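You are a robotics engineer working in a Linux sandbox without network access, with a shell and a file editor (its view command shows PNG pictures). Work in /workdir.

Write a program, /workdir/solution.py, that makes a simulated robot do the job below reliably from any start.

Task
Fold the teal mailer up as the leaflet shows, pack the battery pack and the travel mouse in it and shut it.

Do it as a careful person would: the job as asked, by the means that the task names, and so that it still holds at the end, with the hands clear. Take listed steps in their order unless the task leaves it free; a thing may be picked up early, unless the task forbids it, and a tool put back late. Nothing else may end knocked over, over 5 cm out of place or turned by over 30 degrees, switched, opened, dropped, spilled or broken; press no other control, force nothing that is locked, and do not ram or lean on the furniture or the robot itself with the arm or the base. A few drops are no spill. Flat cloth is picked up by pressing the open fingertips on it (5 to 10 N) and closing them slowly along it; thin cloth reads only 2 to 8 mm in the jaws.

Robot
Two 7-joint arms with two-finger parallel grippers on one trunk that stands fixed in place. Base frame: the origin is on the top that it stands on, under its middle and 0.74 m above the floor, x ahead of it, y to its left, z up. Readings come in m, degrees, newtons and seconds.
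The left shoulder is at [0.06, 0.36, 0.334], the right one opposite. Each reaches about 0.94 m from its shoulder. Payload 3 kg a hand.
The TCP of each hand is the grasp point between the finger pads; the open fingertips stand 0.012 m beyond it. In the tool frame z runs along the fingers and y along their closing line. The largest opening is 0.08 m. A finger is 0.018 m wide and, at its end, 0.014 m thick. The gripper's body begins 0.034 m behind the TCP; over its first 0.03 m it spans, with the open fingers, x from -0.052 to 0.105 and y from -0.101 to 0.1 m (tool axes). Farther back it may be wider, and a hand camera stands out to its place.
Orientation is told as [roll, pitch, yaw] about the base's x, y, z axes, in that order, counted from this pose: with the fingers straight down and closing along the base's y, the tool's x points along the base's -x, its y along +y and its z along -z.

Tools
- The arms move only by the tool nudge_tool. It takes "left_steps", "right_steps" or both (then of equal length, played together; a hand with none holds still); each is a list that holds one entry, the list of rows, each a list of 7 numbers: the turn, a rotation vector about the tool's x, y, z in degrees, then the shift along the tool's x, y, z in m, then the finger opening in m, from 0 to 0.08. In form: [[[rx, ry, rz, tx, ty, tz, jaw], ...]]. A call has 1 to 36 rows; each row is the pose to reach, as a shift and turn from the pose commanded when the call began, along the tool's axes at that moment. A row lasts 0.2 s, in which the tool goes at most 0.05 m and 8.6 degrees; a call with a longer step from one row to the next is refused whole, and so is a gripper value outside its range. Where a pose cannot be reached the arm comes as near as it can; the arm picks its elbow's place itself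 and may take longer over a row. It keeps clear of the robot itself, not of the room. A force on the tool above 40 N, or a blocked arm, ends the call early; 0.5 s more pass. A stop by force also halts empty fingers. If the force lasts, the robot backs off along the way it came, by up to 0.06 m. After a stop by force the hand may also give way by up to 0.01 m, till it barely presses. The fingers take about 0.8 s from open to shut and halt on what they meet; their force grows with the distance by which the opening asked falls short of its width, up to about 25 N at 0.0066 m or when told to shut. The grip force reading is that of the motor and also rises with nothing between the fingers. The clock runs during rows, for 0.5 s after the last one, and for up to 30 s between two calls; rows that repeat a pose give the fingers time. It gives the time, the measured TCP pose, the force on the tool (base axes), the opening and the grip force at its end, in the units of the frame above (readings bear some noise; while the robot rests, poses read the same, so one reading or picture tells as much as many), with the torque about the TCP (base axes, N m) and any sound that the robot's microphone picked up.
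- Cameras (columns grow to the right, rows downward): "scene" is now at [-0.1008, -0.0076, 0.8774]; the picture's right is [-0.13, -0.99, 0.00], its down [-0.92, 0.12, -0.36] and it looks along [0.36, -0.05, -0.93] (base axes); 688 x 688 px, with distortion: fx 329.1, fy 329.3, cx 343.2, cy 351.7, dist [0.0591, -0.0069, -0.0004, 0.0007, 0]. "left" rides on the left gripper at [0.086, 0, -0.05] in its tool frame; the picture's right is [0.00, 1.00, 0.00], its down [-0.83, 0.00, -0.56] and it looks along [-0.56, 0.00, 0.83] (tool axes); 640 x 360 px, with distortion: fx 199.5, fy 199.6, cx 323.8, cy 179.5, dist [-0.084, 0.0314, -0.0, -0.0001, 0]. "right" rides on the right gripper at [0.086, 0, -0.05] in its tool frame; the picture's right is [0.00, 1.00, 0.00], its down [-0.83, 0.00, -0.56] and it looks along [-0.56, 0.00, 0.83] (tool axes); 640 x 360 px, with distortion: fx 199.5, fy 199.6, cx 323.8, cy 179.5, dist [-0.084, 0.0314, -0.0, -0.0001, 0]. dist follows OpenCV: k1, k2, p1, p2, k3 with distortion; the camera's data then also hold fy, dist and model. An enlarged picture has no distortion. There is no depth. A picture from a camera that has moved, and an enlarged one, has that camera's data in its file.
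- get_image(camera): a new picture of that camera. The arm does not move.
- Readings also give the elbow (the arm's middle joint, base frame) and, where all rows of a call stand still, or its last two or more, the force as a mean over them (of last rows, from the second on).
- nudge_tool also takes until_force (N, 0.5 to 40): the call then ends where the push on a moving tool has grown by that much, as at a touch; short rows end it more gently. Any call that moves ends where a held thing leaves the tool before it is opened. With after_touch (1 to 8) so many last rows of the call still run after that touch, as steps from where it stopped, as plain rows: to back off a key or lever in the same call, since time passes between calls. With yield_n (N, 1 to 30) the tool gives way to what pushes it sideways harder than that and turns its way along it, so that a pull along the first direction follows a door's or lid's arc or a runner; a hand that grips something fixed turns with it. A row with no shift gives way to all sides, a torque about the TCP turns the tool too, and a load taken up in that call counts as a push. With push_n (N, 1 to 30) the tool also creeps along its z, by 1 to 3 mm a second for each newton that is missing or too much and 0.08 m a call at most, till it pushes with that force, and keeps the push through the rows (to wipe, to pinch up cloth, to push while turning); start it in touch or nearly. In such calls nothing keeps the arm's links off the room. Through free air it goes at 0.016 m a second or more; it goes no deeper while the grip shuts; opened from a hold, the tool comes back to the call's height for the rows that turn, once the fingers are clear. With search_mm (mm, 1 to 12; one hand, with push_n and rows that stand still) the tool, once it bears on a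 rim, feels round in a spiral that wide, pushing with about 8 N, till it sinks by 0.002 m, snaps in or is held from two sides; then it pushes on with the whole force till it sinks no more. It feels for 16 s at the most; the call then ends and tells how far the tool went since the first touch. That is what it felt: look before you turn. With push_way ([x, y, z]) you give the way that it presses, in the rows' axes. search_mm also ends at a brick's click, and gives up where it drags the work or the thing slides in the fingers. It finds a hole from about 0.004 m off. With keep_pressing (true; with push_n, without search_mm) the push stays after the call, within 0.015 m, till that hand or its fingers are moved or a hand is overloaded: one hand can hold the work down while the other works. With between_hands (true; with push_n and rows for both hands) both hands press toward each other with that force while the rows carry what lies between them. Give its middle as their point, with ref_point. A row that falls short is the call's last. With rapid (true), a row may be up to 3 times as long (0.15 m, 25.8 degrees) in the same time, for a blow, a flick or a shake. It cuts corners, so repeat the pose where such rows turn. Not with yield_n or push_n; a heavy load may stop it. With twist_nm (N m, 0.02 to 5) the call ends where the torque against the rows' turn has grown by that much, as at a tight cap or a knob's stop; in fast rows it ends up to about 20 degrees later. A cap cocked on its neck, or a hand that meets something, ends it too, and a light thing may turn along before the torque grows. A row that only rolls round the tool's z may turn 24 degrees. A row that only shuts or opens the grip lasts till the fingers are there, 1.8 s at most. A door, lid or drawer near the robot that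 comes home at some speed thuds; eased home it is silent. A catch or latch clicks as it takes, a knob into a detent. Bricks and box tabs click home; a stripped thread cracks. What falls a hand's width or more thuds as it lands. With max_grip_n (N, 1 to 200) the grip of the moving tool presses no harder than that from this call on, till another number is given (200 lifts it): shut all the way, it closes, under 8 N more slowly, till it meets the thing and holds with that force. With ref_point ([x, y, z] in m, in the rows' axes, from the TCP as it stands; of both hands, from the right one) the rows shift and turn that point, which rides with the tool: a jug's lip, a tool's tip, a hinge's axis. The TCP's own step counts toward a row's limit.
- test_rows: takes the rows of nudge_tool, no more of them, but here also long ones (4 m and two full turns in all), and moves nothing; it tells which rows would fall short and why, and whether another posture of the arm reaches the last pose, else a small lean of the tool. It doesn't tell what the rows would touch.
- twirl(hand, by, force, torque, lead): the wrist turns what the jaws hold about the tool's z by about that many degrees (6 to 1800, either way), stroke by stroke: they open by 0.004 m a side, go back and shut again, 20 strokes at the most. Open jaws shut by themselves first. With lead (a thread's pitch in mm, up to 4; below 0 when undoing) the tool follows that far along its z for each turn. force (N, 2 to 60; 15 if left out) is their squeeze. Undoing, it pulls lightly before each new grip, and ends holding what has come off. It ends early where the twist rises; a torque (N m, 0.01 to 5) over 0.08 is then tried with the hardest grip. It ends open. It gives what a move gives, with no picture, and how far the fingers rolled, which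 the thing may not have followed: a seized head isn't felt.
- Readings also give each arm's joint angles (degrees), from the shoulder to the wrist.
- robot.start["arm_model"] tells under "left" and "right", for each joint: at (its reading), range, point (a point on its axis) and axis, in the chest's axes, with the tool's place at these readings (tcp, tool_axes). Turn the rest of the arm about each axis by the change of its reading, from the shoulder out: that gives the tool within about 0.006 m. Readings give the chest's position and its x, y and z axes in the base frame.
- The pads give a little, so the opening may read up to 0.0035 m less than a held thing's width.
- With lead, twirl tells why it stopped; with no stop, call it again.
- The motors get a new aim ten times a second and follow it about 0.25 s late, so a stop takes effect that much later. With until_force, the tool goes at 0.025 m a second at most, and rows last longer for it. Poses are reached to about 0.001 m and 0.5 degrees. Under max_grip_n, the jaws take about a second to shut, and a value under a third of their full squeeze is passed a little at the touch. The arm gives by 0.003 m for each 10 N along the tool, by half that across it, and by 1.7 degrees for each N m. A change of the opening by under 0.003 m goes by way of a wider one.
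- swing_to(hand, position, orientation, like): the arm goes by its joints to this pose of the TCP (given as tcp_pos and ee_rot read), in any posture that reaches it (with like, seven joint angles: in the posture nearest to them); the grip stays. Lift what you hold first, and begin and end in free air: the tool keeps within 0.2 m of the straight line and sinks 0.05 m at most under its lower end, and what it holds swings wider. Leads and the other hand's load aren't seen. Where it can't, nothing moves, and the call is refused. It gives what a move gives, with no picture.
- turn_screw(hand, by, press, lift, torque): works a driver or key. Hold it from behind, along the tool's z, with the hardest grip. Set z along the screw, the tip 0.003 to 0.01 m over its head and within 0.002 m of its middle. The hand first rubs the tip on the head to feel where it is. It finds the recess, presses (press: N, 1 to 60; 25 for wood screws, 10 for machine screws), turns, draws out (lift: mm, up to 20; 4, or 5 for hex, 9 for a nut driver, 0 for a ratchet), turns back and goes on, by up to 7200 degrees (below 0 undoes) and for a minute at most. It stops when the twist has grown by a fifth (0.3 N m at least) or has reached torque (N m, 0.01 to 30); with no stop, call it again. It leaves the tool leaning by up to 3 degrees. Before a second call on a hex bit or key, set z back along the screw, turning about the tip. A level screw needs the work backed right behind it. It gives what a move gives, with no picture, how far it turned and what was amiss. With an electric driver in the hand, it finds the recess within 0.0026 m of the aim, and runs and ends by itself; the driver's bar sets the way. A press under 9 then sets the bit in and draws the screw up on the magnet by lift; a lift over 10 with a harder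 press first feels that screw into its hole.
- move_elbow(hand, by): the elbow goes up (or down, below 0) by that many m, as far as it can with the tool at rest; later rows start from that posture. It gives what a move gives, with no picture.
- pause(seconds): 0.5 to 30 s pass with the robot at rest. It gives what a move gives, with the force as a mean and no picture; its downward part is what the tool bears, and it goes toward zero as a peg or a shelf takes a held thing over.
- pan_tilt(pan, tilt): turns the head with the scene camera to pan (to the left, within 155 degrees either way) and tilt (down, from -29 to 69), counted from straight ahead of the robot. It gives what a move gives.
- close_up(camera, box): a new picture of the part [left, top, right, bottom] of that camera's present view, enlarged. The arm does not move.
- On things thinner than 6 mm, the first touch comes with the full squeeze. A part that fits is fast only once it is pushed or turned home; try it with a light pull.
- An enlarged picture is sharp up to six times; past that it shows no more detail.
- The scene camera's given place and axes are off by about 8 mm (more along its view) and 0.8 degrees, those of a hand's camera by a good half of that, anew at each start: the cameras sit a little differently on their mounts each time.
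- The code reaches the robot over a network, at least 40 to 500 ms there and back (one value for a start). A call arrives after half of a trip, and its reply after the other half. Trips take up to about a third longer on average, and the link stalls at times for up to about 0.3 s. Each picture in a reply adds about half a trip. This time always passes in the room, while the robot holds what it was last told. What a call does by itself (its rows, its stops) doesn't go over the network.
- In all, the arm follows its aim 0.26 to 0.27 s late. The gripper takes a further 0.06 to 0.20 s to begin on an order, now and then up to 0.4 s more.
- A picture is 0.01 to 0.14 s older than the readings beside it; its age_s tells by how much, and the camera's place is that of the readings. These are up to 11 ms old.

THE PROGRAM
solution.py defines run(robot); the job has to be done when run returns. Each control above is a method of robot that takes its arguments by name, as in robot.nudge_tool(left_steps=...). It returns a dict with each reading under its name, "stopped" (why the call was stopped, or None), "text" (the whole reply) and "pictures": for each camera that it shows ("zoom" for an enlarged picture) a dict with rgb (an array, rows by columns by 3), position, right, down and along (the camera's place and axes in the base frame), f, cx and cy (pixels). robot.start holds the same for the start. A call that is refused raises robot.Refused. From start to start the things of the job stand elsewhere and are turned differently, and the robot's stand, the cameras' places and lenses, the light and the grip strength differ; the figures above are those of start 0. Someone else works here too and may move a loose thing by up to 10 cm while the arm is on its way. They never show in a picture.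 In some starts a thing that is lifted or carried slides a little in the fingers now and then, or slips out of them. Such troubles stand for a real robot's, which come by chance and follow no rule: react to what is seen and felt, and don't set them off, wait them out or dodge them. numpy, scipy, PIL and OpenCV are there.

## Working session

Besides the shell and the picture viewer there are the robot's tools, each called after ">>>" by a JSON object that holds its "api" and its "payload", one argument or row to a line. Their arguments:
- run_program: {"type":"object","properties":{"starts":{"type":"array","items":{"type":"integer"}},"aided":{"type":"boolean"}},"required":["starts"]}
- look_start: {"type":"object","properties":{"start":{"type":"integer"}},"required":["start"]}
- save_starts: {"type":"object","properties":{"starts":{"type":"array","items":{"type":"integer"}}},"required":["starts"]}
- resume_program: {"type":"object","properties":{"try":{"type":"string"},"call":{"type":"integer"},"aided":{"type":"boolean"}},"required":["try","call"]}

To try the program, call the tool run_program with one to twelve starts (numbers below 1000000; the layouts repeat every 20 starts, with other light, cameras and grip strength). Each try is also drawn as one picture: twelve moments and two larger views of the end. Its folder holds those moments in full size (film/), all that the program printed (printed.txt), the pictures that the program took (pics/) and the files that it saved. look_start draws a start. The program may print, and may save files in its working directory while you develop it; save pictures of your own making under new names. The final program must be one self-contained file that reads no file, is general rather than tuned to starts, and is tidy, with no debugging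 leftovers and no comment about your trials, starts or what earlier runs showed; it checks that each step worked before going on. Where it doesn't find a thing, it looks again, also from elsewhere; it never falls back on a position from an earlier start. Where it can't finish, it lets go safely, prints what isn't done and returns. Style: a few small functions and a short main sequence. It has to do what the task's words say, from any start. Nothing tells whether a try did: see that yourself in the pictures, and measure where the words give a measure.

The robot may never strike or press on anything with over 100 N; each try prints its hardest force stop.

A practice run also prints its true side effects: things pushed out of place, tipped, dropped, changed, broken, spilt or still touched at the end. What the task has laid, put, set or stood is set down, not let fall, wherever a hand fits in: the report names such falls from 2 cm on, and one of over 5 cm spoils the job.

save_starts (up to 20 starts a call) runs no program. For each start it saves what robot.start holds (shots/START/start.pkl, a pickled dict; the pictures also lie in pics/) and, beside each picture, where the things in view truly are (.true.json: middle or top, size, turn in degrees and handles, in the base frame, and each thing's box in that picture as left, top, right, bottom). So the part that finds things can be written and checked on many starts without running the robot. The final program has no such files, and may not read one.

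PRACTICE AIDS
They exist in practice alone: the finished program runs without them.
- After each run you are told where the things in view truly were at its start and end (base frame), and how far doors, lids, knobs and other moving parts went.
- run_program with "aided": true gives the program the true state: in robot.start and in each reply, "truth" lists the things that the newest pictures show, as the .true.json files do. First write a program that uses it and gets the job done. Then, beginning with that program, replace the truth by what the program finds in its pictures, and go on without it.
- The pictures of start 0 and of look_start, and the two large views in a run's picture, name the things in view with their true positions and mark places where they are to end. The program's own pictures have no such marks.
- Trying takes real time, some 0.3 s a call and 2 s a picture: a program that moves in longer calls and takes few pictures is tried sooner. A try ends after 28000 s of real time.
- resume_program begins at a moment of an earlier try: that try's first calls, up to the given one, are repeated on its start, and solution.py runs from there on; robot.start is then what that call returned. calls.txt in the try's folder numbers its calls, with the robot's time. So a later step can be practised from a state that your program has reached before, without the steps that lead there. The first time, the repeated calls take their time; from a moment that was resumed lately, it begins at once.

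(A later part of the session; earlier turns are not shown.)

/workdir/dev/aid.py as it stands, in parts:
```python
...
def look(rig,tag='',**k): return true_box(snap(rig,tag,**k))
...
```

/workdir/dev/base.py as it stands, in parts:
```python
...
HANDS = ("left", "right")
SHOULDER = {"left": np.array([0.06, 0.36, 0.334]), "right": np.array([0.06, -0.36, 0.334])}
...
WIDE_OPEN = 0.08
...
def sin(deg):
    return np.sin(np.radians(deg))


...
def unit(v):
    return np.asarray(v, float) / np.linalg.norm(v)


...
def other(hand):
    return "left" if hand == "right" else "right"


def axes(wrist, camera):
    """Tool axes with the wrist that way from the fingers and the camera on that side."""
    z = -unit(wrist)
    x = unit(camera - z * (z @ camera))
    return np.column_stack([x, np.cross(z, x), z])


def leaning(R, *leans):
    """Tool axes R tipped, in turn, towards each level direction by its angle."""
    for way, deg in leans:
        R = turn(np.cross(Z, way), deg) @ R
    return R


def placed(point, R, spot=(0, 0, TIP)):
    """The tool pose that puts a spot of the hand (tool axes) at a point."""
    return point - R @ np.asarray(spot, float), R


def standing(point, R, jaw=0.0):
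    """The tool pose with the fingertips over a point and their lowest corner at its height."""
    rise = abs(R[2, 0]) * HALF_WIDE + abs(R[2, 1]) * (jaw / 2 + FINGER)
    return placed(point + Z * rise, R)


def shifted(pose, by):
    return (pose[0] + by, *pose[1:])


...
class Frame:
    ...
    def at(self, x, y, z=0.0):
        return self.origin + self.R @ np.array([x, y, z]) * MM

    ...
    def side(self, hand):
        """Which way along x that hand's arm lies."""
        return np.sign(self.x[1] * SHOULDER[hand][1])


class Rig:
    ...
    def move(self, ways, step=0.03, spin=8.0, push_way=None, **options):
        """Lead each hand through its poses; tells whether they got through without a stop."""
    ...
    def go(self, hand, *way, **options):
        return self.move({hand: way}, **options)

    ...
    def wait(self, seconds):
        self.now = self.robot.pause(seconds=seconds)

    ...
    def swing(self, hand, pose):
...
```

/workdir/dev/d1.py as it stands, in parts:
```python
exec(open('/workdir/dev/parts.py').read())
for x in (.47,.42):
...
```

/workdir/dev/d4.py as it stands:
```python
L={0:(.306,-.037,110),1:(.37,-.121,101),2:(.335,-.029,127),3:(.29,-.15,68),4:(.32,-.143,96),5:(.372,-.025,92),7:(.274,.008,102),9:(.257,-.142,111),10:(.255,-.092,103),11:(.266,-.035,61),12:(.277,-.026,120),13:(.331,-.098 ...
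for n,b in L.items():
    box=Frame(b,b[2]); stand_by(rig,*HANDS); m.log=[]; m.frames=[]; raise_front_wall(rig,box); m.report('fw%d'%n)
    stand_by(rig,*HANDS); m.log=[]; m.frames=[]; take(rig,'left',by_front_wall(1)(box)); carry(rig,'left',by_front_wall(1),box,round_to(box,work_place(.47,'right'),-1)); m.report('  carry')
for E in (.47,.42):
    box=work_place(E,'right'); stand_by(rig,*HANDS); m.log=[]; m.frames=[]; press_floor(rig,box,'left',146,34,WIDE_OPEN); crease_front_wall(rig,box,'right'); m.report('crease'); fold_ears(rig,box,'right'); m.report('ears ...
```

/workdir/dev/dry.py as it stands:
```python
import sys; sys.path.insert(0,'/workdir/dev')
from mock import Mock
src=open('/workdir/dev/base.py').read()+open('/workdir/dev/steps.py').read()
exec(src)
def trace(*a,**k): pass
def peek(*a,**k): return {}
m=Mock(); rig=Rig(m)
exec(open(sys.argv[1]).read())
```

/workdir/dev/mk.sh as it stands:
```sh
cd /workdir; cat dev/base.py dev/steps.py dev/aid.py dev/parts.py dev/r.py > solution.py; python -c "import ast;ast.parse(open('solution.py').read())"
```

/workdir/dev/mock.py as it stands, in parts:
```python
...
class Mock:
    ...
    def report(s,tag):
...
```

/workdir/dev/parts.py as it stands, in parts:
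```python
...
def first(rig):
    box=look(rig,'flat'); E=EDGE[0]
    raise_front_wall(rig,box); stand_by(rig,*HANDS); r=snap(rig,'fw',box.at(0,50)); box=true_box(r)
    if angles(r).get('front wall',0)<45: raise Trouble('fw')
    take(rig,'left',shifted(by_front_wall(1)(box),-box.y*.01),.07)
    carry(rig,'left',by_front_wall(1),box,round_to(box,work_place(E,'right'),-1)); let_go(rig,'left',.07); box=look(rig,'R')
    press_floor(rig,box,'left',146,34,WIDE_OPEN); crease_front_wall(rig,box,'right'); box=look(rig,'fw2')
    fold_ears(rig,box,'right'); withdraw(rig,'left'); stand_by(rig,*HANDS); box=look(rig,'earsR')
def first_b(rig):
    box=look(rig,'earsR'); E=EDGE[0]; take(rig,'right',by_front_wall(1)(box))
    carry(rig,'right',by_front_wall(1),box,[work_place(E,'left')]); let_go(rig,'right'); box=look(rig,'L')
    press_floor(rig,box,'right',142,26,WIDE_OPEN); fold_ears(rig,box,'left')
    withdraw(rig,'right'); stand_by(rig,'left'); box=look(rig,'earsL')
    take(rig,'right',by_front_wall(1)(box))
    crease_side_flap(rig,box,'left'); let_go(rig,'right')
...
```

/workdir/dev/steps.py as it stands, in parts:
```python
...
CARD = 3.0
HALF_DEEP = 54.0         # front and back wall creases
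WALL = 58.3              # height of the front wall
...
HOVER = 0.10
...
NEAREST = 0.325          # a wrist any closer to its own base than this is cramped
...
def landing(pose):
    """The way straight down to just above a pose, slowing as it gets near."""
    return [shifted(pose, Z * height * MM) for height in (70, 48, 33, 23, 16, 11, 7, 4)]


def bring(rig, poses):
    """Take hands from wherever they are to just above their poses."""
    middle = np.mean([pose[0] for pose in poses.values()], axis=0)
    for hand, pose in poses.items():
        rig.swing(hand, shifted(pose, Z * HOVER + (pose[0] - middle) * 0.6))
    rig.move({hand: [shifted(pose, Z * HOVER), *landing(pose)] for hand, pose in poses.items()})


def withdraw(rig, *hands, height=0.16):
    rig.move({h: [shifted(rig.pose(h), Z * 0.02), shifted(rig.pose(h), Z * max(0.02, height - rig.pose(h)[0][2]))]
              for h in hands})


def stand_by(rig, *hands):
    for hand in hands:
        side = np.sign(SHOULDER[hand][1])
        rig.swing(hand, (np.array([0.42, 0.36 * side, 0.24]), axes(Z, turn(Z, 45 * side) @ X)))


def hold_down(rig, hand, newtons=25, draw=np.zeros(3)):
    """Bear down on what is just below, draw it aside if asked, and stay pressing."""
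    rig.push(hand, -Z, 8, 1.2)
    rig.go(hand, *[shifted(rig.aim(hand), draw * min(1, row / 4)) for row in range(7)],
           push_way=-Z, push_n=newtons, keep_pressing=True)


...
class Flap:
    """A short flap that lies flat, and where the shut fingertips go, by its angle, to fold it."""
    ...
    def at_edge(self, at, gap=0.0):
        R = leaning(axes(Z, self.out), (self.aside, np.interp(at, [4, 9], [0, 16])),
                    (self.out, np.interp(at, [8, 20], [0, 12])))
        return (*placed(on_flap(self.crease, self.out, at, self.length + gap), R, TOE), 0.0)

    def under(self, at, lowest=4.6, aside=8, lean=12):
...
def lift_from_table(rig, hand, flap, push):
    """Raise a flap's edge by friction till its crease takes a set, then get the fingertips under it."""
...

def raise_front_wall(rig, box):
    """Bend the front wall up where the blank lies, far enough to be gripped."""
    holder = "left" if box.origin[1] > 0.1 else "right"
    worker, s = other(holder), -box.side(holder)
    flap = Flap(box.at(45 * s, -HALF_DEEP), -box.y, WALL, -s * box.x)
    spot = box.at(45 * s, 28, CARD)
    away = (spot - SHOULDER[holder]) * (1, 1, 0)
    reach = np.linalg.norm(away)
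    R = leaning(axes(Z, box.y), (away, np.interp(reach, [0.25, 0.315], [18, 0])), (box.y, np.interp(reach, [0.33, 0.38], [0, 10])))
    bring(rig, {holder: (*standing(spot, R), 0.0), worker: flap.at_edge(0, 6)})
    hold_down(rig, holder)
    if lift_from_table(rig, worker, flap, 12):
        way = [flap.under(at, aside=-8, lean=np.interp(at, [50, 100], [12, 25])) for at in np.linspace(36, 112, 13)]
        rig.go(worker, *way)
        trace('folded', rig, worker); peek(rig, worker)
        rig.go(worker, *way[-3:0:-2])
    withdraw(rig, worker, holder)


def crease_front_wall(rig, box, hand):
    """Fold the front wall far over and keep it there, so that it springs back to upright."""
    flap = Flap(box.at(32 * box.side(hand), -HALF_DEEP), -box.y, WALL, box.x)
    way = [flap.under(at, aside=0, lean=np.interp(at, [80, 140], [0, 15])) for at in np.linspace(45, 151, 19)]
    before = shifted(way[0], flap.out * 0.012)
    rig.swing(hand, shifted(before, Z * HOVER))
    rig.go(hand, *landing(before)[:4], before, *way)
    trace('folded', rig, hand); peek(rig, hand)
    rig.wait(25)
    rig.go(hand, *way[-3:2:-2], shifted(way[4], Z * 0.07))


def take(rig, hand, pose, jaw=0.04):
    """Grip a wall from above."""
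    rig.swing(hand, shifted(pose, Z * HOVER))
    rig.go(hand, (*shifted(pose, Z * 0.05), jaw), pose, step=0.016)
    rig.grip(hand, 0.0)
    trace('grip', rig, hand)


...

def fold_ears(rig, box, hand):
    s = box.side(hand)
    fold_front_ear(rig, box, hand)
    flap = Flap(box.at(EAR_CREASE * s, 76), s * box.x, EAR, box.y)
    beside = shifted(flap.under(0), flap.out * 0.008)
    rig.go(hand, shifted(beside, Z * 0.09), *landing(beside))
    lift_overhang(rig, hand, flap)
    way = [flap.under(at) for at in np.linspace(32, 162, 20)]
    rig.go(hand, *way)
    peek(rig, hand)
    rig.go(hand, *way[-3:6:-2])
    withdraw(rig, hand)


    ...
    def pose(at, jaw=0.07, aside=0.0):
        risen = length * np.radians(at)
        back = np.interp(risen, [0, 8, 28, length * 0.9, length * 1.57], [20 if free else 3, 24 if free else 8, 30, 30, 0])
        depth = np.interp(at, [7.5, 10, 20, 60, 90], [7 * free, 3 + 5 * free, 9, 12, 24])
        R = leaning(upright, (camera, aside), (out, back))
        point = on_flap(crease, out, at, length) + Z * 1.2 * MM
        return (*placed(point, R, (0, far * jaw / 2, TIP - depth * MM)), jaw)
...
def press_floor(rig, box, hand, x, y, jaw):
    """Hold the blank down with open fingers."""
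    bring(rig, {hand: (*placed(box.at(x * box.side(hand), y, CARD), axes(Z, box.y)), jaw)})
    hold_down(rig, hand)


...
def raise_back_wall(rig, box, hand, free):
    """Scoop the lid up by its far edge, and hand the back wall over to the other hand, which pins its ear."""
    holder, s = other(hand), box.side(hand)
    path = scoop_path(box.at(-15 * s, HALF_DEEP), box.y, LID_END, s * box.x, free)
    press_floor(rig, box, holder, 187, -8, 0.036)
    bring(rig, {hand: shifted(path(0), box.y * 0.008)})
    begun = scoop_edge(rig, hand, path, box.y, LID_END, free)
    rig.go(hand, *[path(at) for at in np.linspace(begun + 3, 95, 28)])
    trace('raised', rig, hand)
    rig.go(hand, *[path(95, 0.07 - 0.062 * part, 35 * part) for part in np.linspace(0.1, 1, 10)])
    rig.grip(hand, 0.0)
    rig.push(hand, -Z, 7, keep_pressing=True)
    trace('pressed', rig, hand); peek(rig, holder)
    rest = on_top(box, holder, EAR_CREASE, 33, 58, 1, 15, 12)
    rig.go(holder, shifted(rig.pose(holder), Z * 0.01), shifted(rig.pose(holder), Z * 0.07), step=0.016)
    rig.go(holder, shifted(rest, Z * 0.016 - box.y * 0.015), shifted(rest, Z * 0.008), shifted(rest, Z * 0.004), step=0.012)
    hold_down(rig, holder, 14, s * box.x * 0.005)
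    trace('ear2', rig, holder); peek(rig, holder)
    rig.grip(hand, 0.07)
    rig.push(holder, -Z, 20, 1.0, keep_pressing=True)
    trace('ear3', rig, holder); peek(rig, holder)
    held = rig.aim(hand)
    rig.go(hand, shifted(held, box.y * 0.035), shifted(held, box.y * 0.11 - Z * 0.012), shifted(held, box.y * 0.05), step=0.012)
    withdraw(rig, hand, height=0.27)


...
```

```bash
cd /workdir && python - <<'E'
s=open('dev/steps.py').read()
a=s.index('def raise_front_wall'); b=s.index('def take(')
s=s[:a]+'''def raise_front_wall(rig, box):
    """Bend the front wall up where the blank lies, far enough to be gripped."""
    holder = "left" if box.origin[1] > 0.1 else "right"
    worker, s = other(holder), -box.side(holder)
    flap = Flap(box.at(50 * s, -HALF_DEEP), -box.y, WALL, -s * box.x)
    spot = box.at(50 * s, 30, CARD)
    away = (spot - SHOULDER[holder]) * (1, 1, 0)
    spare = np.linalg.norm(away) - NEAREST
    R = leaning(axes(Z, box.y), (away, max(0, -spare * 300)), (box.y, np.clip(spare * 250, 0, 10)))
    bring(rig, {holder: (*standing(spot, R), 0.0), worker: flap.at_edge(0, 6)})
    hold_down(rig, holder)
    if lift_from_table(rig, worker, flap, 12):
        way = [flap.under(at, aside=-8, lean=np.interp(at, [45, 100], [12, 35])) for at in np.linspace(36, 110, 13)]
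        rig.go(worker, *way)
        trace('folded', rig, worker); peek(rig, worker)
        rig.go(worker, *way[-3:0:-2])
    withdraw(rig, worker, holder)


def crease_front_wall(rig, box, worker):
    """Fold the front wall far over and keep it there, so that it springs back to upright."""
    holder, s = other(worker), box.side(worker)
    flap = Flap(box.at(55 * s, -HALF_DEEP), -box.y, WALL, s * box.x)
    way = [flap.under(at, aside=8, lean=np.interp(at, [90, 140], [12, 25])) for at in np.linspace(45, 151, 19)]
    rest = standing(box.at(25 * s, 28, CARD), leaning(axes(Z, box.y), (-s * box.x, 8), (box.y, 12)))
    before = shifted(way[0], flap.out * 0.012)
    bring(rig, {holder: (*rest, 0.0), worker: before})
    hold_down(rig, holder)
    rig.go(worker, *way)
    trace('folded', rig, worker); peek(rig, worker)
    rig.wait(25)
    rig.go(worker, *way[-3:2:-2])
    withdraw(rig, worker, holder)


'''+s[b:]
s=s.replace('''def fold_ears(rig, box, hand):
    s = box.side(hand)
''','''def fold_ears(rig, box, hand):
    holder, s = other(hand), box.side(hand)
    press_floor(rig, box, holder, 142, 26, WIDE_OPEN)
    trace('hold', rig, holder)
''')
open('dev/steps.py','w').write(s)
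p=open('dev/parts.py').read()
p=p.replace("press_floor(rig,box,'left',146,34,WIDE_OPEN); crease_front_wall(rig,box,'right'); box=look(rig,'fw2')","crease_front_wall(rig,box,'left'); stand_by(rig,*HANDS); box=look(rig,'fw2')")
p=p.replace("press_floor(rig,box,'right',142,26,WIDE_OPEN); ","")
open('dev/parts.py','w').write(p)
d=open('dev/d4.py').read().replace("press_floor(rig,box,'left',146,34,WIDE_OPEN); crease_front_wall(rig,box,'right'); m.report('crease');","crease_front_wall(rig,box,'left'); m.report('crease'); stand_by(rig,*HANDS); m.log=[]; m.frames=[];")
d=d.replace("    stand_by(rig,*HANDS); m.log=[]; m.frames=[]; take","    #stand_by(rig,*HANDS); m.log=[]; m.frames=[]; take")
open('dev/d4.py','w').write(d)
E
python dev/dry.py dev/d4.py; python -c "
import pickle;print(pickle.load(open('shots/5/start.pkl','rb'))['arm_model']['right']['range'])"
```

```text
fw0        t  41 n15 | l err0 q4<146 q5 -7..41 q6 12..46 q7 -155..-110 ey0.30 | r err0 q4<163 q5 -49..-18 q6 -2..21 q7 57..86 ey0.32 gap35
fw1        t  81 n30 | l err0 q4<120 q5 -6..28 q6 25..60 q7 -148..-118 ey0.25 | r err0 q4<168 q5 -60..-17 q6 -6..19 q7 50..91 ey0.34 gap35
fw2        t 122 n45 | l err0 q4<151 q5 -4..49 q6 9..43 q7 -152..-99 ey0.32 | r err0 q4<166 q5 -33..-11 q6 -7..18 q7 31..51 ey0.32 gap35
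fw3        t 162 n60 | l err0 q4<109 q5 -9..18 q6 30..67 q7 -160..-137 ey0.20 | r err0 q4<168 q5 -41..-12 q6 -0..28 q7 84..109 ey0.36 gap28
fw4        t 202 n75 | l err0 q4<122 q5 -6..28 q6 24..59 q7 -148..-118 ey0.24 | r err0 q4<170 q5 -56..42 q6 -5..34 q7 15..90 ey0.44 gap28
fw5        t 243 n90 | l err0 q4<128 q5 -9..24 q6 21..56 q7 -160..-129 ey0.28 | r err0 q4<150 q5 -32..-18 q6 7..26 q7 69..83 ey0.28 gap35
fw7        t 283 n105 | l err0 q4<151 q5 -9..39 q6 8..43 q7 -163..-116 ey0.31 | r err0 q4<155 q5 -38..-19 q6 5..25 q7 73..91 ey0.29 gap35
fw9        t 324 n120 | l err0 q4<139 q5 -4..41 q6 16..49 q7 -144..-101 ey0.27 | r err0 q4<170 q5 53..79 q6 42..61 q7 -14..1 ey0.30 gap14
fw10       t 364 n135 | l err0 q4<142 q5 -6..40 q6 14..48 q7 -152..-109 ey0.28 | r err0 q4<170 q5 -49..23 q6 -5..36 q7 38..91 ey0.42 gap28
fw11       t 405 n150 | l err0 q4<130 q5 -12..17 q6 19..62 q7 -173..-143 ey0.25 | r err0 q4<149 q5 -19..-18 q6 12..34 q7 109..115 ey0.29 gap35
fw12       t 445 n165 | l err0 q4<156 q5 -5..53 q6 6..40 q7 -157..-101 ey0.31 | r err0 q4<167 q5 -55..-17 q6 -5..20 q7 50..86 ey0.33 gap35
fw13       t 486 n180 | l err0 q4<144 q5 -3..44 q6 11..46 q7 -142..-96 ey0.29 | r err0 q4<170 q5 -102..-60 q6 19..34 q7 59..91 ey0.46 gap32
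fw15       t 526 n195 | l err0 q4<170 q5 52..77 q6 53..70 q7 -21..-10 ey0.23 | r err0 q4<120 q5 -4..31 q6 27..61 q7 -138..-106 ey0.22 gap4
fw16       t 567 n210 | l err0 q4<131 q5 -9..28 q6 19..53 q7 -158..-124 ey0.25 | r err0 q4<169 q5 -15..-7 q6 -2..29 q7 85..93 ey0.38 gap24
crease     t 619 n221 | l err0 q4<145 q5 -8..13 q6 9..29 q7 95..115 ey0.24 | r err0 q4<135 q5 13..17 q6 31..49 q7 -186..-181 ey0.28 gap14
ears       t 671 n238 | l err0 q4<158 q5 0..0 q6 5..22 q7 -97..-97 ey0.30 | r err0 q4<164 q5 -42..-0 q6 6..49 q7 -137..-7 ey0.39 gap7
crease     t 723 n249 | l err0 q4<147 q5 -3..18 q6 10..30 q7 95..115 ey0.25 | r err0 q4<140 q5 14..19 q6 29..47 q7 -186..-180 ey0.28 gap14
ears       t 774 n266 | l err0 q4<161 q5 0..0 q6 3..21 q7 -93..-93 ey0.30 | r err0 q4<169 q5 -45..3 q6 3..47 q7 -133..-5 ey0.40 gap7
[[-164.0, 164.0], [-99.0, 99.0], [-164.0, 164.0], [6.0, 174.0], [-164.0, 164.0], [-33.0, 179.0], [-209.0, 119.0]]
```

```bash
cd /workdir && python - <<'E'
s=open('dev/steps.py').read()
a=s.index('def crease_front_wall'); b=s.index('def take(')
s=s[:a]+'''def crease_front_wall(rig, box, hand):
    """Fold the front wall far over and keep it there, so that it springs back to upright."""
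    flap = Flap(box.at(32 * box.side(hand), -HALF_DEEP), -box.y, WALL, box.x)
    way = [flap.under(at, aside=0, lean=np.interp(at, [60, 140], [-12, 14])) for at in np.linspace(45, 151, 19)]
    before = shifted(way[0], flap.out * 0.012)
    rig.swing(hand, shifted(before, Z * HOVER))
    rig.go(hand, *landing(before)[:4], before, *way)
    trace('folded', rig, hand); peek(rig, hand)
    rig.wait(25)
    rig.go(hand, *way[-3:2:-2], shifted(way[4], Z * 0.07))


'''+s[b:]
s=s.replace('''    holder, s = other(hand), box.side(hand)
    press_floor(rig, box, holder, 142, 26, WIDE_OPEN)
    trace('hold', rig, holder)
''','''    s = box.side(hand)
''')
s=s.replace("spare = np.linalg.norm(away) - NEAREST\n","spare = np.linalg.norm(away) - NEAREST - 0.012\n")
open('dev/steps.py','w').write(s)
p=open('dev/parts.py').read()
p=p.replace("crease_front_wall(rig,box,'left'); stand_by(rig,*HANDS); box=look(rig,'fw2')","press_floor(rig,box,'left',146,34,WIDE_OPEN); crease_front_wall(rig,box,'right'); box=look(rig,'fw2')")
p=p.replace("fold_ears(rig,box,'left')","press_floor(rig,box,'right',146,34,WIDE_OPEN); fold_ears(rig,box,'left')")
open('dev/parts.py','w').write(p)
d=open('dev/d4.py').read().replace("crease_front_wall(rig,box,'left'); m.report('crease'); stand_by(rig,*HANDS); m.log=[]; m.frames=[];","press_floor(rig,box,'left',146,34,WIDE_OPEN); crease_front_wall(rig,box,'right'); m.report('crease');")
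d=d.replace("for n,b in L.items():","for n,b in [(n,L[n]) for n in (3,4,9,10,13,15,16)]:")
open('dev/d4.py','w').write(d)
E
python dev/dry.py dev/d4.py
```

```text
fw3        t  41 n15 | l err0 q4<110 q5 -9..18 q6 30..67 q7 -160..-137 ey0.20 | r err0 q4<168 q5 -15..-7 q6 -1..29 q7 79..87 ey0.37 gap24
fw4        t  81 n30 | l err0 q4<122 q5 -6..28 q6 24..59 q7 -148..-118 ey0.24 | r err0 q4<170 q5 -46..62 q6 3..35 q7 -3..82 ey0.44 gap24
fw9        t 122 n45 | l err0 q4<139 q5 -4..41 q6 16..49 q7 -144..-101 ey0.27 | r err0 q4<170 q5 15..47 q6 23..52 q7 6..28 ey0.32 gap7
fw10       t 163 n60 | l err0 q4<142 q5 -6..40 q6 14..48 q7 -152..-109 ey0.28 | r err0 q4<170 q5 -44..49 q6 1..37 q7 15..82 ey0.42 gap24
fw13       t 203 n75 | l err0 q4<144 q5 -3..44 q6 11..46 q7 -142..-96 ey0.29 | r err0 q4<169 q5 -95..-57 q6 16..39 q7 57..85 ey0.47 gap28
fw15       t 244 n90 | l err0 q4<172 q5 -5..7 q6 23..52 q7 26..32 ey0.36 | r err0 q4<120 q5 -4..31 q6 27..61 q7 -138..-106 ey0.22 gap2
fw16       t 284 n105 | l err0 q4<131 q5 -9..28 q6 19..53 q7 -158..-124 ey0.25 | r err0 q4<169 q5 -3..6 q6 0..31 q7 74..86 ey0.38 gap22
crease     t 336 n115 | l err0 q4<158 q5 0..0 q6 5..21 q7 -98..-98 ey0.30 | r err0 q4<163 q5 -0..3 q6 -14..41 q7 2..4 ey0.35 gap22
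ears       t 372 n126 | r err0 q4<164 q5 -42..-0 q6 6..49 q7 -137..-7 ey0.39 gap15
crease     t 424 n136 | l err0 q4<162 q5 0..0 q6 3..21 q7 -95..-95 ey0.31 | r err0 q4<167 q5 0..5 q6 -17..41 q7 3..8 ey0.37 gap22
ears       t 460 n147 | r err0 q4<169 q5 -45..3 q6 3..47 q7 -133..-5 ey0.40 gap15
```

```bash
cd /workdir && cat > /tmp/q.py <<'E'
for z in (.015,.06,.115,.17,.24):
  for lean in (0,10,20):
    o=[]
    for r in (.27,.29,.31,.33,.35):
        from kin import ik
        p=SHOULDER['right']*(1,1,0)+X*r+Z*z; R=leaning(axes(Z,-X),(X,lean)); p=p+X*.0123*sin(lean)
        q,e=ik('right',p,R,[0,20,0,160,0,10,0],it=200)
        o.append('%4.0f/%4.0f%s'%(q[3],q[5],'!' if e>1e-3 else ' '))
    print(z,lean,*o)
E
python dev/dry.py /tmp/q.py
```

```text
0.015 0  160/   3!  171/  -7   168/  -5   164/  -2   161/  -0 
0.015 10  169/   8   165/  10   162/  12   159/  14   155/  16 
0.015 20  162/  23   159/  25   156/  27   152/  29   148/  31 
0.06 0  160/  15!  160/  15!  171/   5   167/   7   164/   8 
0.06 10  171/  18   168/  19   164/  21   161/  22   157/  24 
0.06 20  164/  32   161/  33   157/  35   154/  36   150/  38 
0.115 0  172/  81   173/  26   172/  19   169/  19   165/  20 
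0.115 10  172/  32   169/  32   165/  32   162/  33   158/  34 
0.115 20  165/  43   162/  44   158/  45   154/  46   151/  47 
0.17 0  171/  40!  169/  72   172/  33   168/  32   165/  32 
0.17 10  171/  46   168/  45   164/  44   161/  44   157/  44 
0.17 20  164/  55   161/  55   157/  55   153/  56   150/  56 
0.24 0  171/  65   171/  51   168/  49   164/  47   161/  46 
0.24 10  167/  62   164/  60   160/  59   157/  58   154/  57 
0.24 20  160/  70   157/  69   153/  68   150/  68   146/  68 
```

```bash
cd /workdir && python - <<'E'
s=open('dev/steps.py').read()
a=s.index('def bring('); b=s.index('def stand_by(')
s=s[:a]+'''def raised(hand, pose, by):
    """A pose higher up, moved away from the arm's base as far as the elbow needs it."""
    away = (pose[0] - pose[1][:, 2] * 0.21 - SHOULDER[hand]) * (1, 1, 0)
    return shifted(pose, Z * by + unit(away) * max(0.0, NEAREST + 0.015 - np.linalg.norm(away)))


def bring(rig, hand, pose, start=np.zeros(3)):
    """Take a hand from wherever it is to just above a pose, coming in from the side if asked."""
    rig.swing(hand, raised(hand, shifted(pose, start), HOVER))
    rig.go(hand, *landing(pose))


def withdraw(rig, *hands, height=0.16):
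    rig.move({h: [shifted(rig.pose(h), Z * 0.02), raised(h, rig.pose(h), max(0.02, height - rig.pose(h)[0][2]))]
              for h in hands})


'''+s[b:]
s=s.replace('''    spare = np.linalg.norm(away) - NEAREST - 0.012
    R = leaning(axes(Z, box.y), (away, max(0, -spare * 300)), (box.y, np.clip(spare * 250, 0, 10)))
    bring(rig, {holder: (*standing(spot, R), 0.0), worker: flap.at_edge(0, 6)})
    hold_down(rig, holder)
''','''    spare = np.linalg.norm(away) - NEAREST
    R = leaning(axes(Z, box.y), (away, max(0, -3 - spare * 280)), (box.y, np.clip(spare * 250, 0, 10)))
    bring(rig, holder, (*standing(spot, R), 0.0))
    hold_down(rig, holder)
    bring(rig, worker, flap.at_edge(0, 6), flap.out * 0.08)
''')
s=s.replace("bring(rig, {hand: (*placed(box.at(x * box.side(hand), y, CARD), axes(Z, box.y)), jaw)})","bring(rig, hand, (*placed(box.at(x * box.side(hand), y, CARD), axes(Z, box.y)), jaw))")
s=s.replace("bring(rig, {hand: shifted(path(0), box.y * 0.008)})","bring(rig, hand, shifted(path(0), box.y * 0.008))")
s=s.replace("    rig.swing(hand, shifted(before, Z * HOVER))\n    rig.go(hand, *landing(before)[:4], before, *way)","    rig.swing(hand, raised(hand, before, HOVER))\n    rig.go(hand, *landing(before)[:4], before, *way)")
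s=s.replace("    rig.swing(hand, shifted(pose, Z * HOVER))\n    rig.go(hand, (*shifted(pose, Z * 0.05), jaw)","    rig.swing(hand, raised(hand, pose, HOVER))\n    rig.go(hand, (*shifted(pose, Z * 0.05), jaw)")
s=s.replace("    rig.go(hand, *way[-3:2:-2], shifted(way[4], Z * 0.07))","    rig.go(hand, *way[-3:2:-2], raised(hand, way[4], 0.07))")
open('dev/steps.py','w').write(s)
E
python dev/dry.py dev/d4.py; cat dev/r.py | tail -5; grep -n "bring(" dev/steps.py
```

```text
fw3        t  43 n16 | l err0 q4<109 q5 -9..18 q6 30..67 q7 -160..-137 ey0.20 | r err0 q4<167 q5 -47..-9 q6 1..28 q7 82..113 ey0.36 gap28
fw4        t  86 n32 | l err0 q4<122 q5 -6..28 q6 24..59 q7 -148..-117 ey0.24 | r err0 q4<167 q5 -48..-6 q6 -5..24 q7 50..85 ey0.36 gap23
fw9        t 129 n48 | l err0 q4<139 q5 -4..41 q6 16..49 q7 -143..-100 ey0.27 | r err0 q4<171 q5 -0..0 q6 4..36 q7 38..38 ey0.38 gap15
fw10       t 172 n64 | l err0 q4<142 q5 -6..39 q6 14..48 q7 -152..-109 ey0.28 | r err0 q4<167 q5 -49..-7 q6 -3..25 q7 58..93 ey0.36 gap23
fw13       t 216 n80 | l err0 q4<144 q5 -3..43 q6 11..46 q7 -142..-95 ey0.29 | r err0 q4<167 q5 -53..-2 q6 -13..18 q7 19..62 ey0.35 gap27
fw15       t 259 n96 | l err0 q4<171 q5 0..0 q6 11..44 q7 29..29 ey0.38 | r err0 q4<120 q5 -4..31 q6 27..61 q7 -137..-106 ey0.22 gap5
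fw16       t 302 n112 | l err0 q4<131 q5 -9..27 q6 19..53 q7 -158..-124 ey0.25 | r err0 q4<168 q5 -22..-3 q6 -1..29 q7 82..97 ey0.37 gap20
crease     t 354 n122 | l err0 q4<158 q5 0..0 q6 5..21 q7 -98..-98 ey0.30 | r err0 q4<163 q5 -0..3 q6 -14..41 q7 2..4 ey0.35 gap25
ears       t 389 n133 | r err0 q4<164 q5 -42..-0 q6 6..49 q7 -137..-7 ey0.39 gap15
crease     t 441 n143 | l err0 q4<162 q5 0..0 q6 3..21 q7 -95..-95 ey0.31 | r err0 q4<167 q5 0..5 q6 -17..41 q7 3..8 ey0.36 gap25
ears       t 477 n154 | r err0 q4<169 q5 -45..3 q6 3..47 q7 -133..-5 ey0.40 gap15
def run(robot):
    rig=Rig(robot); S0.update(robot.start); SEEN.update({t['name']:t for t in robot.start['truth']})
    try:
        for f in (survey,first,second,second_b,third,fourth,fifth): print('==',f.__name__,rig.now['time_s']); f(rig)
    except (Trouble,robot.Refused) as e: print('ERR',repr(e)); peek(rig)
40:def bring(rig, hand, pose, start=np.zeros(3)):
125:    bring(rig, holder, (*standing(spot, R), 0.0))
127:    bring(rig, worker, flap.at_edge(0, 6), flap.out * 0.08)
267:    bring(rig, hand, (*placed(box.at(x * box.side(hand), y, CARD), axes(Z, box.y)), jaw))
284:    bring(rig, hand, shifted(path(0), box.y * 0.008))
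```

```bash
cd /workdir && python - <<'E'
s=open('dev/steps.py').read()
s=s.replace('''    R = leaning(axes(Z, box.y), (away, max(0, -3 - spare * 280)), (box.y, np.clip(spare * 250, 0, 10)))
''','''    cramped = max(0, -3 - spare * 280)
    R = leaning(axes(Z, box.y), (away, cramped), (box.y, np.clip(spare * 250, 0, 10)))
''')
s=s.replace("for at in np.linspace(36, 110, 13)]","for at in np.linspace(36, 110 - cramped, 13)]")
open('dev/steps.py','w').write(s)
E
cp dev/r_full.py dev/r.py; sh dev/mk.sh; tail -4 solution.py
```

```text
    take(rig,'right',by_far_wall('right')(box)); fold_wing(rig,box,'left')
    leave_far_wall(rig,box,'right')
def fifth(rig):
    box=look(rig,'wing2'); shut_lid(rig,box,'right'); stand_by(rig,*HANDS); look(rig,'shut')
```

>>> {"api": "run_program", "payload": {
  "starts": [0,9,15,16,13,11],
  "aided": true
}}

```text
start 0: the program crashed; ended at 0 s after 0 calls; force stops 0; side effects: none; picture: runs/063_start0/film.png
truly, at the start (base frame, m): teal mailer middle [0.306, -0.037, 0.002], turned 110.0 degrees; battery pack middle [0.272, 0.32, 0.008], turned -108.0 degrees; teal mailer inside top [0.302, -0.038, 0.003], turned 110.0 degrees; travel mouse middle [0.305, -0.38, 0.013], turned 96.0 degrees; teal mailer right front ear middle [0.346, 0.095, 0.002], turned to -0.0 degrees (shut 90.0, open 0.0); teal mailer front wall middle [0.384, -0.009, 0.002], turned to 0.0 degrees (shut 90.0, open 0.0); teal mailer left inner wall middle [0.369, -0.212, 0.002], turned to 0.0 degrees (shut 90.0, open 0.0); teal mailer right wall top middle [0.254, 0.107, 0.002], turned to 0.0 degrees (shut 90.0, open 0.0); teal mailer right inner wall middle [0.243, 0.138, 0.002], turned to 0.0 degrees (shut 90.0, open 0.0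); teal mailer right outer wall middle [0.265, 0.076, 0.002], turned to -0.0 degrees (shut 90.0, open 0.0); teal mailer left wall top middle [0.358, -0.181, 0.002], turned to 0.0 degrees (shut 90.0, open 0.0); teal mailer left front ear middle [0.421, -0.114, 0.002], turned to -0.0 degrees (shut 90.0, open 0.0); teal mailer left outer wall middle [0.347, -0.15, 0.002], turned to -0.0 degrees (shut 90.0, open 0.0)
truly, at the end (base frame, m): teal mailer middle [0.306, -0.037, 0.002], turned 110.0 degrees; battery pack middle [0.272, 0.32, 0.008], turned -108.0 degrees; teal mailer inside top [0.302, -0.038, 0.003], turned 110.0 degrees; travel mouse middle [0.305, -0.38, 0.013], turned 96.0 degrees; teal mailer right front ear middle [0.346, 0.095, 0.002], turned to -0.0 degrees (shut 90.0, open 0.0); teal mailer front wall middle [0.384, -0.009, 0.002], turned to 0.0 degrees (shut 90.0, open 0.0); teal mailer left inner wall middle [0.369, -0.212, 0.002], turned to 0.0 degrees (shut 90.0, open 0.0); teal mailer right wall top middle [0.254, 0.107, 0.002], turned to 0.0 degrees (shut 90.0, open 0.0); teal mailer right inner wall middle [0.243, 0.138, 0.002], turned to 0.0 degrees (shut 90.0, open 0.0); teal mailer right outer wall middle [0.265, 0.076, 0.002], turned to -0.0 degrees (shut 90.0, open 0.0); teal mailer left wall top middle [0.358, -0.181, 0.002], turned to 0.0 degrees (shut 90.0, open 0.0); teal mailer left front ear middle [0.421, -0.114, 0.002], turned to -0.0 degrees (shut 90.0, open 0.0); teal mailer left outer wall middle [0.347, -0.15, 0.002], turned to -0.0 degrees (shut 90.0, open 0.0)
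truly, parts that move: teal mailer right front ear turns from 90 (shut) to 0 (open) degrees: -0 at the start, -0 to -0 on the way, -0 at the end; teal mailer front wall turns from 90 (shut) to 0 (open) degrees: 0 at the start, 0 to 0 on the way, 0 at the end; teal mailer left inner wall turns from 90 (shut) to 0 (open) degrees: 0 at the start, 0 to 0 on the way, 0 at the end; teal mailer right wall top turns from 90 (shut) to 0 (open) degrees: 0 at the start, 0 to 0 on the way, 0 at the end; teal mailer right inner wall turns from 90 (shut) to 0 (open) degrees: 0 at the start, 0 to 0 on the way, 0 at the end; teal mailer right outer wall turns from 90 (shut) to 0 (open) degrees: -0 at the start, -0 to -0 on the way, -0 at the end; teal mailer left wall top turns from 90 (shut) to 0 (open) degrees: 0 at the start, 0 to 0 on the way, 0 at the end; teal mailer left front ear turns from 90 (shut) to 0 (open) degrees: -0 at the start, -0 to -0 on the way, -0 at the end
Traceback (most recent call last):
KeyError: 'run'

start 9: the program crashed; ended at 0 s after 0 calls; force stops 0; side effects: none; picture: runs/063_start9/film.png
truly, at the start (base frame, m): teal mailer middle [0.257, -0.142, 0.002], turned 111.0 degrees; battery pack middle [0.416, 0.007, 0.008], turned -121.0 degrees; teal mailer inside top [0.253, -0.144, 0.003], turned 111.0 degrees; travel mouse middle [0.301, -0.479, 0.013], turned 95.0 degrees; teal mailer front wall middle [0.335, -0.113, 0.002], turned to 0.0 degrees (shut 90.0, open 0.0); teal mailer right front ear middle [0.295, -0.01, 0.002], turned to -0.0 degrees (shut 90.0, open 0.0); teal mailer left front ear middle [0.373, -0.218, 0.002], turned to -0.0 degrees (shut 90.0, open 0.0); teal mailer left inner wall middle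 [0.322, -0.316, 0.002], turned to 0.0 degrees (shut 90.0, open 0.0); teal mailer right outer wall middle [0.214, -0.03, 0.002], turned to -0.0 degrees (shut 90.0, open 0.0); teal mailer left wall top middle [0.311, -0.286, 0.002], turned to 0.0 degrees (shut 90.0, open 0.0); teal mailer right wall top middle [0.203, 0.001, 0.002], turned to 0.0 degrees (shut 90.0, open 0.0); teal mailer right inner wall middle [0.192, 0.031, 0.002], turned to 0.0 degrees (shut 90.0, open 0.0); teal mailer left outer wall middle [0.299, -0.255, 0.002], turned to -0.0 degrees (shut 90.0, open 0.0)
truly, at the end (base frame, m): teal mailer middle [0.257, -0.142, 0.002], turned 111.0 degrees; battery pack middle [0.416, 0.007, 0.008], turned -121.0 degrees; teal mailer inside top [0.253, -0.144, 0.003], turned 111.0 degrees; travel mouse middle [0.301, -0.479, 0.013], turned 95.0 degrees; teal mailer front wall middle [0.335, -0.113, 0.002], turned to 0.0 degrees (shut 90.0, open 0.0); teal mailer right front ear middle [0.295, -0.01, 0.002], turned to -0.0 degrees (shut 90.0, open 0.0); teal mailer left front ear middle [0.373, -0.218, 0.002], turned to -0.0 degrees (shut 90.0, open 0.0); teal mailer left inner wall middle [0.322, -0.316, 0.002], turned to 0.0 degrees (shut 90.0, open 0.0); teal mailer right outer wall middle [0.214, -0.03, 0.002], turned to -0.0 degrees (shut 90.0, open 0.0); teal mailer left wall top middle [0.311, -0.286, 0.002], turned to 0.0 degrees (shut 90.0, open 0.0); teal mailer right wall top middle [0.203, 0.001, 0.002], turned to 0.0 degrees (shut 90.0, open 0.0); teal mailer right inner wall middle [0.192, 0.031, 0.002], turned to 0.0 degrees (shut 90.0, open 0.0); teal mailer left outer wall middle [0.299, -0.255, 0.002], turned to -0.0 degrees (shut 90.0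, open 0.0)
truly, parts that move: teal mailer front wall turns from 90 (shut) to 0 (open) degrees: 0 at the start, 0 to 0 on the way, 0 at the end; teal mailer right front ear turns from 90 (shut) to 0 (open) degrees: -0 at the start, -0 to -0 on the way, -0 at the end; teal mailer left front ear turns from 90 (shut) to 0 (open) degrees: -0 at the start, -0 to -0 on the way, -0 at the end; teal mailer left inner wall turns from 90 (shut) to 0 (open) degrees: 0 at the start, 0 to 0 on the way, 0 at the end; teal mailer right outer wall turns from 90 (shut) to 0 (open) degrees: -0 at the start, -0 to -0 on the way, -0 at the end; teal mailer left wall top turns from 90 (shut) to 0 (open) degrees: 0 at the start, 0 to 0 on the way, 0 at the end; teal mailer right wall top turns from 90 (shut) to 0 (open) degrees: 0 at the start, 0 to 0 on the way, 0 at the end; teal mailer right inner wall turns from 90 (shut) to 0 (open) degrees: 0 at the start, 0 to 0 on the way, 0 at the end
Traceback (most recent call last):
KeyError: 'run'

start 15: the program crashed; ended at 0 s after 0 calls; force stops 0; side effects: none; picture: runs/063_start15/film.png
truly, at the start (base frame, m): teal mailer middle [0.3, 0.21, 0.002], turned 75.0 degrees; battery pack middle [0.312, 0.546, 0.008], turned 105.0 degrees; teal mailer inside top [0.296, 0.211, 0.003], turned 75.0 degrees; travel mouse middle [0.164, -0.145, 0.013], turned -160.0 degrees; teal mailer right inner wall middle [0.347, 0.39, 0.002], turned to 0.0 degrees (shut 90.0, open 0.0); teal mailer right wall top middle [0.339, 0.358, 0.002], turned to 0.0 degrees (shut 90.0, open 0.0); teal mailer right outer wall middle [0.331, 0.327, 0.002], turned to -0.0 degrees (shut 90.0, open 0.0); teal mailer right front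 ear middle [0.408, 0.297, 0.002], turned to -0.0 degrees (shut 90.0, open 0.0); teal mailer left front ear middle [0.351, 0.082, 0.002], turned to -0.0 degrees (shut 90.0, open 0.0); teal mailer front wall middle [0.38, 0.189, 0.002], turned to 0.0 degrees (shut 90.0, open 0.0); teal mailer right back ear middle [0.249, 0.339, 0.002], turned to 0.0 degrees (shut 90.0, open 0.0)
truly, at the end (base frame, m): teal mailer middle [0.3, 0.21, 0.002], turned 75.0 degrees; battery pack middle [0.312, 0.546, 0.008], turned 105.0 degrees; teal mailer inside top [0.296, 0.211, 0.003], turned 75.0 degrees; travel mouse middle [0.164, -0.145, 0.013], turned -160.0 degrees; teal mailer right inner wall middle [0.347, 0.39, 0.002], turned to 0.0 degrees (shut 90.0, open 0.0); teal mailer right wall top middle [0.339, 0.358, 0.002], turned to 0.0 degrees (shut 90.0, open 0.0); teal mailer right outer wall middle [0.331, 0.327, 0.002], turned to -0.0 degrees (shut 90.0, open 0.0); teal mailer right front ear middle [0.408, 0.297, 0.002], turned to -0.0 degrees (shut 90.0, open 0.0); teal mailer left front ear middle [0.351, 0.082, 0.002], turned to -0.0 degrees (shut 90.0, open 0.0); teal mailer front wall middle [0.38, 0.189, 0.002], turned to 0.0 degrees (shut 90.0, open 0.0); teal mailer right back ear middle [0.249, 0.339, 0.002], turned to 0.0 degrees (shut 90.0, open 0.0)
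truly, parts that move: teal mailer right inner wall turns from 90 (shut) to 0 (open) degrees: 0 at the start, 0 to 0 on the way, 0 at the end; teal mailer right wall top turns from 90 (shut) to 0 (open) degrees: 0 at the start, 0 to 0 on the way, 0 at the end; teal mailer right outer wall turns from 90 (shut) to 0 (open) degrees: -0 at the start, -0 to -0 on the way, -0 at the end; teal mailer right front ear turns from 90 (shut) to 0 (open) degrees: -0 at the start, -0 to -0 on the way, -0 at the end; teal mailer left front ear turns from 90 (shut) to 0 (open) degrees: -0 at the start, -0 to -0 on the way, -0 at the end; teal mailer front wall turns from 90 (shut) to 0 (open) degrees: 0 at the start, 0 to 0 on the way, 0 at the end; teal mailer right back ear turns from 90 (shut) to 0 (open) degrees: 0 at the start, 0 to 0 on the way, 0 at the end
Traceback (most recent call last):
KeyError: 'run'

start 16: the program crashed; ended at 0 s after 0 calls; force stops 0; side effects: none; picture: runs/063_start16/film.png
truly, at the start (base frame, m): teal mailer middle [0.213, -0.109, 0.002], turned 78.0 degrees; battery pack middle [0.313, 0.149, 0.008], turned -175.0 degrees; teal mailer inside top [0.209, -0.108, 0.003], turned 78.0 degrees; travel mouse middle [0.255, -0.48, 0.013], turned 96.0 degrees; blue test lead middle [0.04, -0.887, 0.003]; blue test plug middle [-0.058, -0.845, 0.006], turned 90.0 degrees; blue test plug middle [-0.058, -0.929, 0.006], turned 90.0 degrees; red trackball ball middle [0.094, -0.55, 0.024], turned -147.0 degrees; small white dish middle [0.094, -0.55, 0.01], turned -147.0 degrees; white test plug middle [-0.058, -0.977, 0.006], turned 90.0 degrees; white test lead middle [0.04, -1.019, 0.003]; white test plug middle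 [-0.058, -1.061, 0.006], turned 90.0 degrees; teal mailer right front ear middle [0.317, -0.017, 0.002], turned to -0.0 degrees (shut 90.0, open 0.0); teal mailer front wall middle [0.295, -0.126, 0.002], turned to 0.0 degrees (shut 90.0, open 0.0)
truly, at the end (base frame, m): teal mailer middle [0.213, -0.109, 0.002], turned 78.0 degrees; battery pack middle [0.313, 0.149, 0.008], turned -175.0 degrees; teal mailer inside top [0.209, -0.108, 0.003], turned 78.0 degrees; travel mouse middle [0.255, -0.48, 0.013], turned 96.0 degrees; blue test lead middle [0.04, -0.887, 0.003]; blue test plug middle [-0.058, -0.845, 0.006], turned 90.0 degrees; blue test plug middle [-0.058, -0.929, 0.006], turned 90.0 degrees; red trackball ball middle [0.094, -0.55, 0.024], turned -147.0 degrees; small white dish middle [0.094, -0.55, 0.01], turned -147.0 degrees; white test plug middle [-0.058, -0.977, 0.006], turned 90.0 degrees; white test lead middle [0.04, -1.019, 0.003]; white test plug middle [-0.058, -1.061, 0.006], turned 90.0 degrees; teal mailer right front ear middle [0.317, -0.017, 0.002], turned to -0.0 degrees (shut 90.0, open 0.0); teal mailer front wall middle [0.295, -0.126, 0.002], turned to 0.0 degrees (shut 90.0, open 0.0)
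truly, parts that move: teal mailer right front ear turns from 90 (shut) to 0 (open) degrees: -0 at the start, -0 to -0 on the way, -0 at the end; teal mailer front wall turns from 90 (shut) to 0 (open) degrees: 0 at the start, 0 to 0 on the way, 0 at the end
Traceback (most recent call last):
KeyError: 'run'

start 13: the program crashed; ended at 0 s after 0 calls; force stops 0; side effects: none; picture: runs/063_start13/film.png
truly, at the start (base frame, m): teal mailer middle [0.331, -0.098, 0.002], turned 126.0 degrees; battery pack middle [0.352, 0.16, 0.008], turned 147.0 degrees; teal mailer inside top [0.328, -0.1, 0.003], turned 126.0 degrees; travel mouse middle [0.305, -0.48, 0.013], turned 96.0 degrees; teal mailer front wall middle [0.398, -0.049, 0.002], turned to 0.0 degrees (shut 90.0, open 0.0); teal mailer left front ear middle [0.463, -0.139, 0.002], turned to -0.0 degrees (shut 90.0, open 0.0); teal mailer right front ear middle [0.332, 0.04, 0.002], turned to -0.0 degrees (shut 90.0, open 0.0); teal mailer left inner wall middle [0.44, -0.248, 0.002], turned to 0.0 degrees (shut 90.0, open 0.0); teal mailer left outer wall middle [0.402, -0.195, 0.002], turned to -0.0 degrees (shut 90.0, open 0.0); teal mailer left wall top middle [0.421, -0.222, 0.002], turned to 0.0 degrees (shut 90.0, open 0.0); teal mailer right outer wall middle [0.26, 0.0, 0.002], turned to -0.0 degrees (shut 90.0, open 0.0); teal mailer right wall top middle [0.241, 0.026, 0.002], turned to 0.0 degrees (shut 90.0, open 0.0); teal mailer left back ear middle [0.33, -0.236, 0.002], turned to 0.0 degrees (shut 90.0, open 0.0); teal mailer right inner wall middle [0.222, 0.052, 0.002], turned to 0.0 degrees (shut 90.0, open 0.0); teal mailer left lid wing middle [0.256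, -0.277, 0.002], turned to 0.0 degrees (shut 90.0, open 0.0); teal mailer back wall middle [0.264, -0.147, 0.002], turned to -0.0 degrees (shut 90.0, open 0.0)
truly, at the end (base frame, m): teal mailer middle [0.331, -0.098, 0.002], turned 126.0 degrees; battery pack middle [0.352, 0.16, 0.008], turned 147.0 degrees; teal mailer inside top [0.328, -0.1, 0.003], turned 126.0 degrees; travel mouse middle [0.305, -0.48, 0.013], turned 96.0 degrees; teal mailer front wall middle [0.398, -0.049, 0.002], turned to 0.0 degrees (shut 90.0, open 0.0); teal mailer left front ear middle [0.463, -0.139, 0.002], turned to -0.0 degrees (shut 90.0, open 0.0); teal mailer right front ear middle [0.332, 0.04, 0.002], turned to -0.0 degrees (shut 90.0, open 0.0); teal mailer left inner wall middle [0.44, -0.248, 0.002], turned to 0.0 degrees (shut 90.0, open 0.0); teal mailer left outer wall middle [0.402, -0.195, 0.002], turned to -0.0 degrees (shut 90.0, open 0.0); teal mailer left wall top middle [0.421, -0.222, 0.002], turned to 0.0 degrees (shut 90.0, open 0.0); teal mailer right outer wall middle [0.26, 0.0, 0.002], turned to -0.0 degrees (shut 90.0, open 0.0); teal mailer right wall top middle [0.241, 0.026, 0.002], turned to 0.0 degrees (shut 90.0, open 0.0); teal mailer left back ear middle [0.33, -0.236, 0.002], turned to 0.0 degrees (shut 90.0, open 0.0); teal mailer right inner wall middle [0.222, 0.052, 0.002], turned to 0.0 degrees (shut 90.0, open 0.0); teal mailer left lid wing middle [0.256, -0.277, 0.002], turned to 0.0 degrees (shut 90.0, open 0.0); teal mailer back wall middle [0.264, -0.147, 0.002], turned to -0.0 degrees (shut 90.0, open 0.0)
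truly, parts that move: teal mailer front wall turns from 90 (shut) to 0 (open) degrees: 0 at the start, 0 to 0 on the way, 0 at the end; teal mailer left front ear turns from 90 (shut) to 0 (open) degrees: -0 at the start, -0 to -0 on the way, -0 at the end; teal mailer right front ear turns from 90 (shut) to 0 (open) degrees: -0 at the start, -0 to -0 on the way, -0 at the end; teal mailer left inner wall turns from 90 (shut) to 0 (open) degrees: 0 at the start, 0 to 0 on the way, 0 at the end; teal mailer left outer wall turns from 90 (shut) to 0 (open) degrees: -0 at the start, -0 to -0 on the way, -0 at the end; teal mailer left wall top turns from 90 (shut) to 0 (open) degrees: 0 at the start, 0 to 0 on the way, 0 at the end; teal mailer right outer wall turns from 90 (shut) to 0 (open) degrees: -0 at the start, -0 to -0 on the way, -0 at the end; teal mailer right wall top turns from 90 (shut) to 0 (open) degrees: 0 at the start, 0 to 0 on the way, 0 at the end
Traceback (most recent call last):
KeyError: 'run'

start 11: the program crashed; ended at 0 s after 0 calls; force stops 0; side effects: none; picture: runs/063_start11/film.png
truly, at the start (base frame, m): teal mailer middle [0.266, -0.035, 0.002], turned 61.0 degrees; battery pack middle [0.392, 0.258, 0.008], turned -176.0 degrees; teal mailer inside top [0.262, -0.033, 0.003], turned 61.0 degrees; travel mouse middle [0.287, -0.378, 0.013], turned 95.0 degrees; teal mailer left front ear middle [0.283, -0.172, 0.002], turned to -0.0 degrees (shut 90.0, open 0.0); teal mailer front wall middle [0.338, -0.076, 0.002], turned to 0.0 degrees (shut 90.0, open 0.0); teal mailer right front ear middle [0.392, 0.022, 0.002], turned to -0.0 degrees (shut 90.0, open 0.0); teal mailer right inner wall middle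 [0.357, 0.127, 0.002], turned to 0.0 degrees (shut 90.0, open 0.0)
truly, at the end (base frame, m): teal mailer middle [0.266, -0.035, 0.002], turned 61.0 degrees; battery pack middle [0.392, 0.258, 0.008], turned -176.0 degrees; teal mailer inside top [0.262, -0.033, 0.003], turned 61.0 degrees; travel mouse middle [0.287, -0.378, 0.013], turned 95.0 degrees; teal mailer left front ear middle [0.283, -0.172, 0.002], turned to -0.0 degrees (shut 90.0, open 0.0); teal mailer front wall middle [0.338, -0.076, 0.002], turned to 0.0 degrees (shut 90.0, open 0.0); teal mailer right front ear middle [0.392, 0.022, 0.002], turned to -0.0 degrees (shut 90.0, open 0.0); teal mailer right inner wall middle [0.357, 0.127, 0.002], turned to 0.0 degrees (shut 90.0, open 0.0)
truly, parts that move: teal mailer left front ear turns from 90 (shut) to 0 (open) degrees: -0 at the start, -0 to -0 on the way, -0 at the end; teal mailer front wall turns from 90 (shut) to 0 (open) degrees: 0 at the start, 0 to 0 on the way, 0 at the end; teal mailer right front ear turns from 90 (shut) to 0 (open) degrees: -0 at the start, -0 to -0 on the way, -0 at the end; teal mailer right inner wall turns from 90 (shut) to 0 (open) degrees: 0 at the start, 0 to 0 on the way, 0 at the end
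Traceback (most recent call last):
KeyError: 'run'
```

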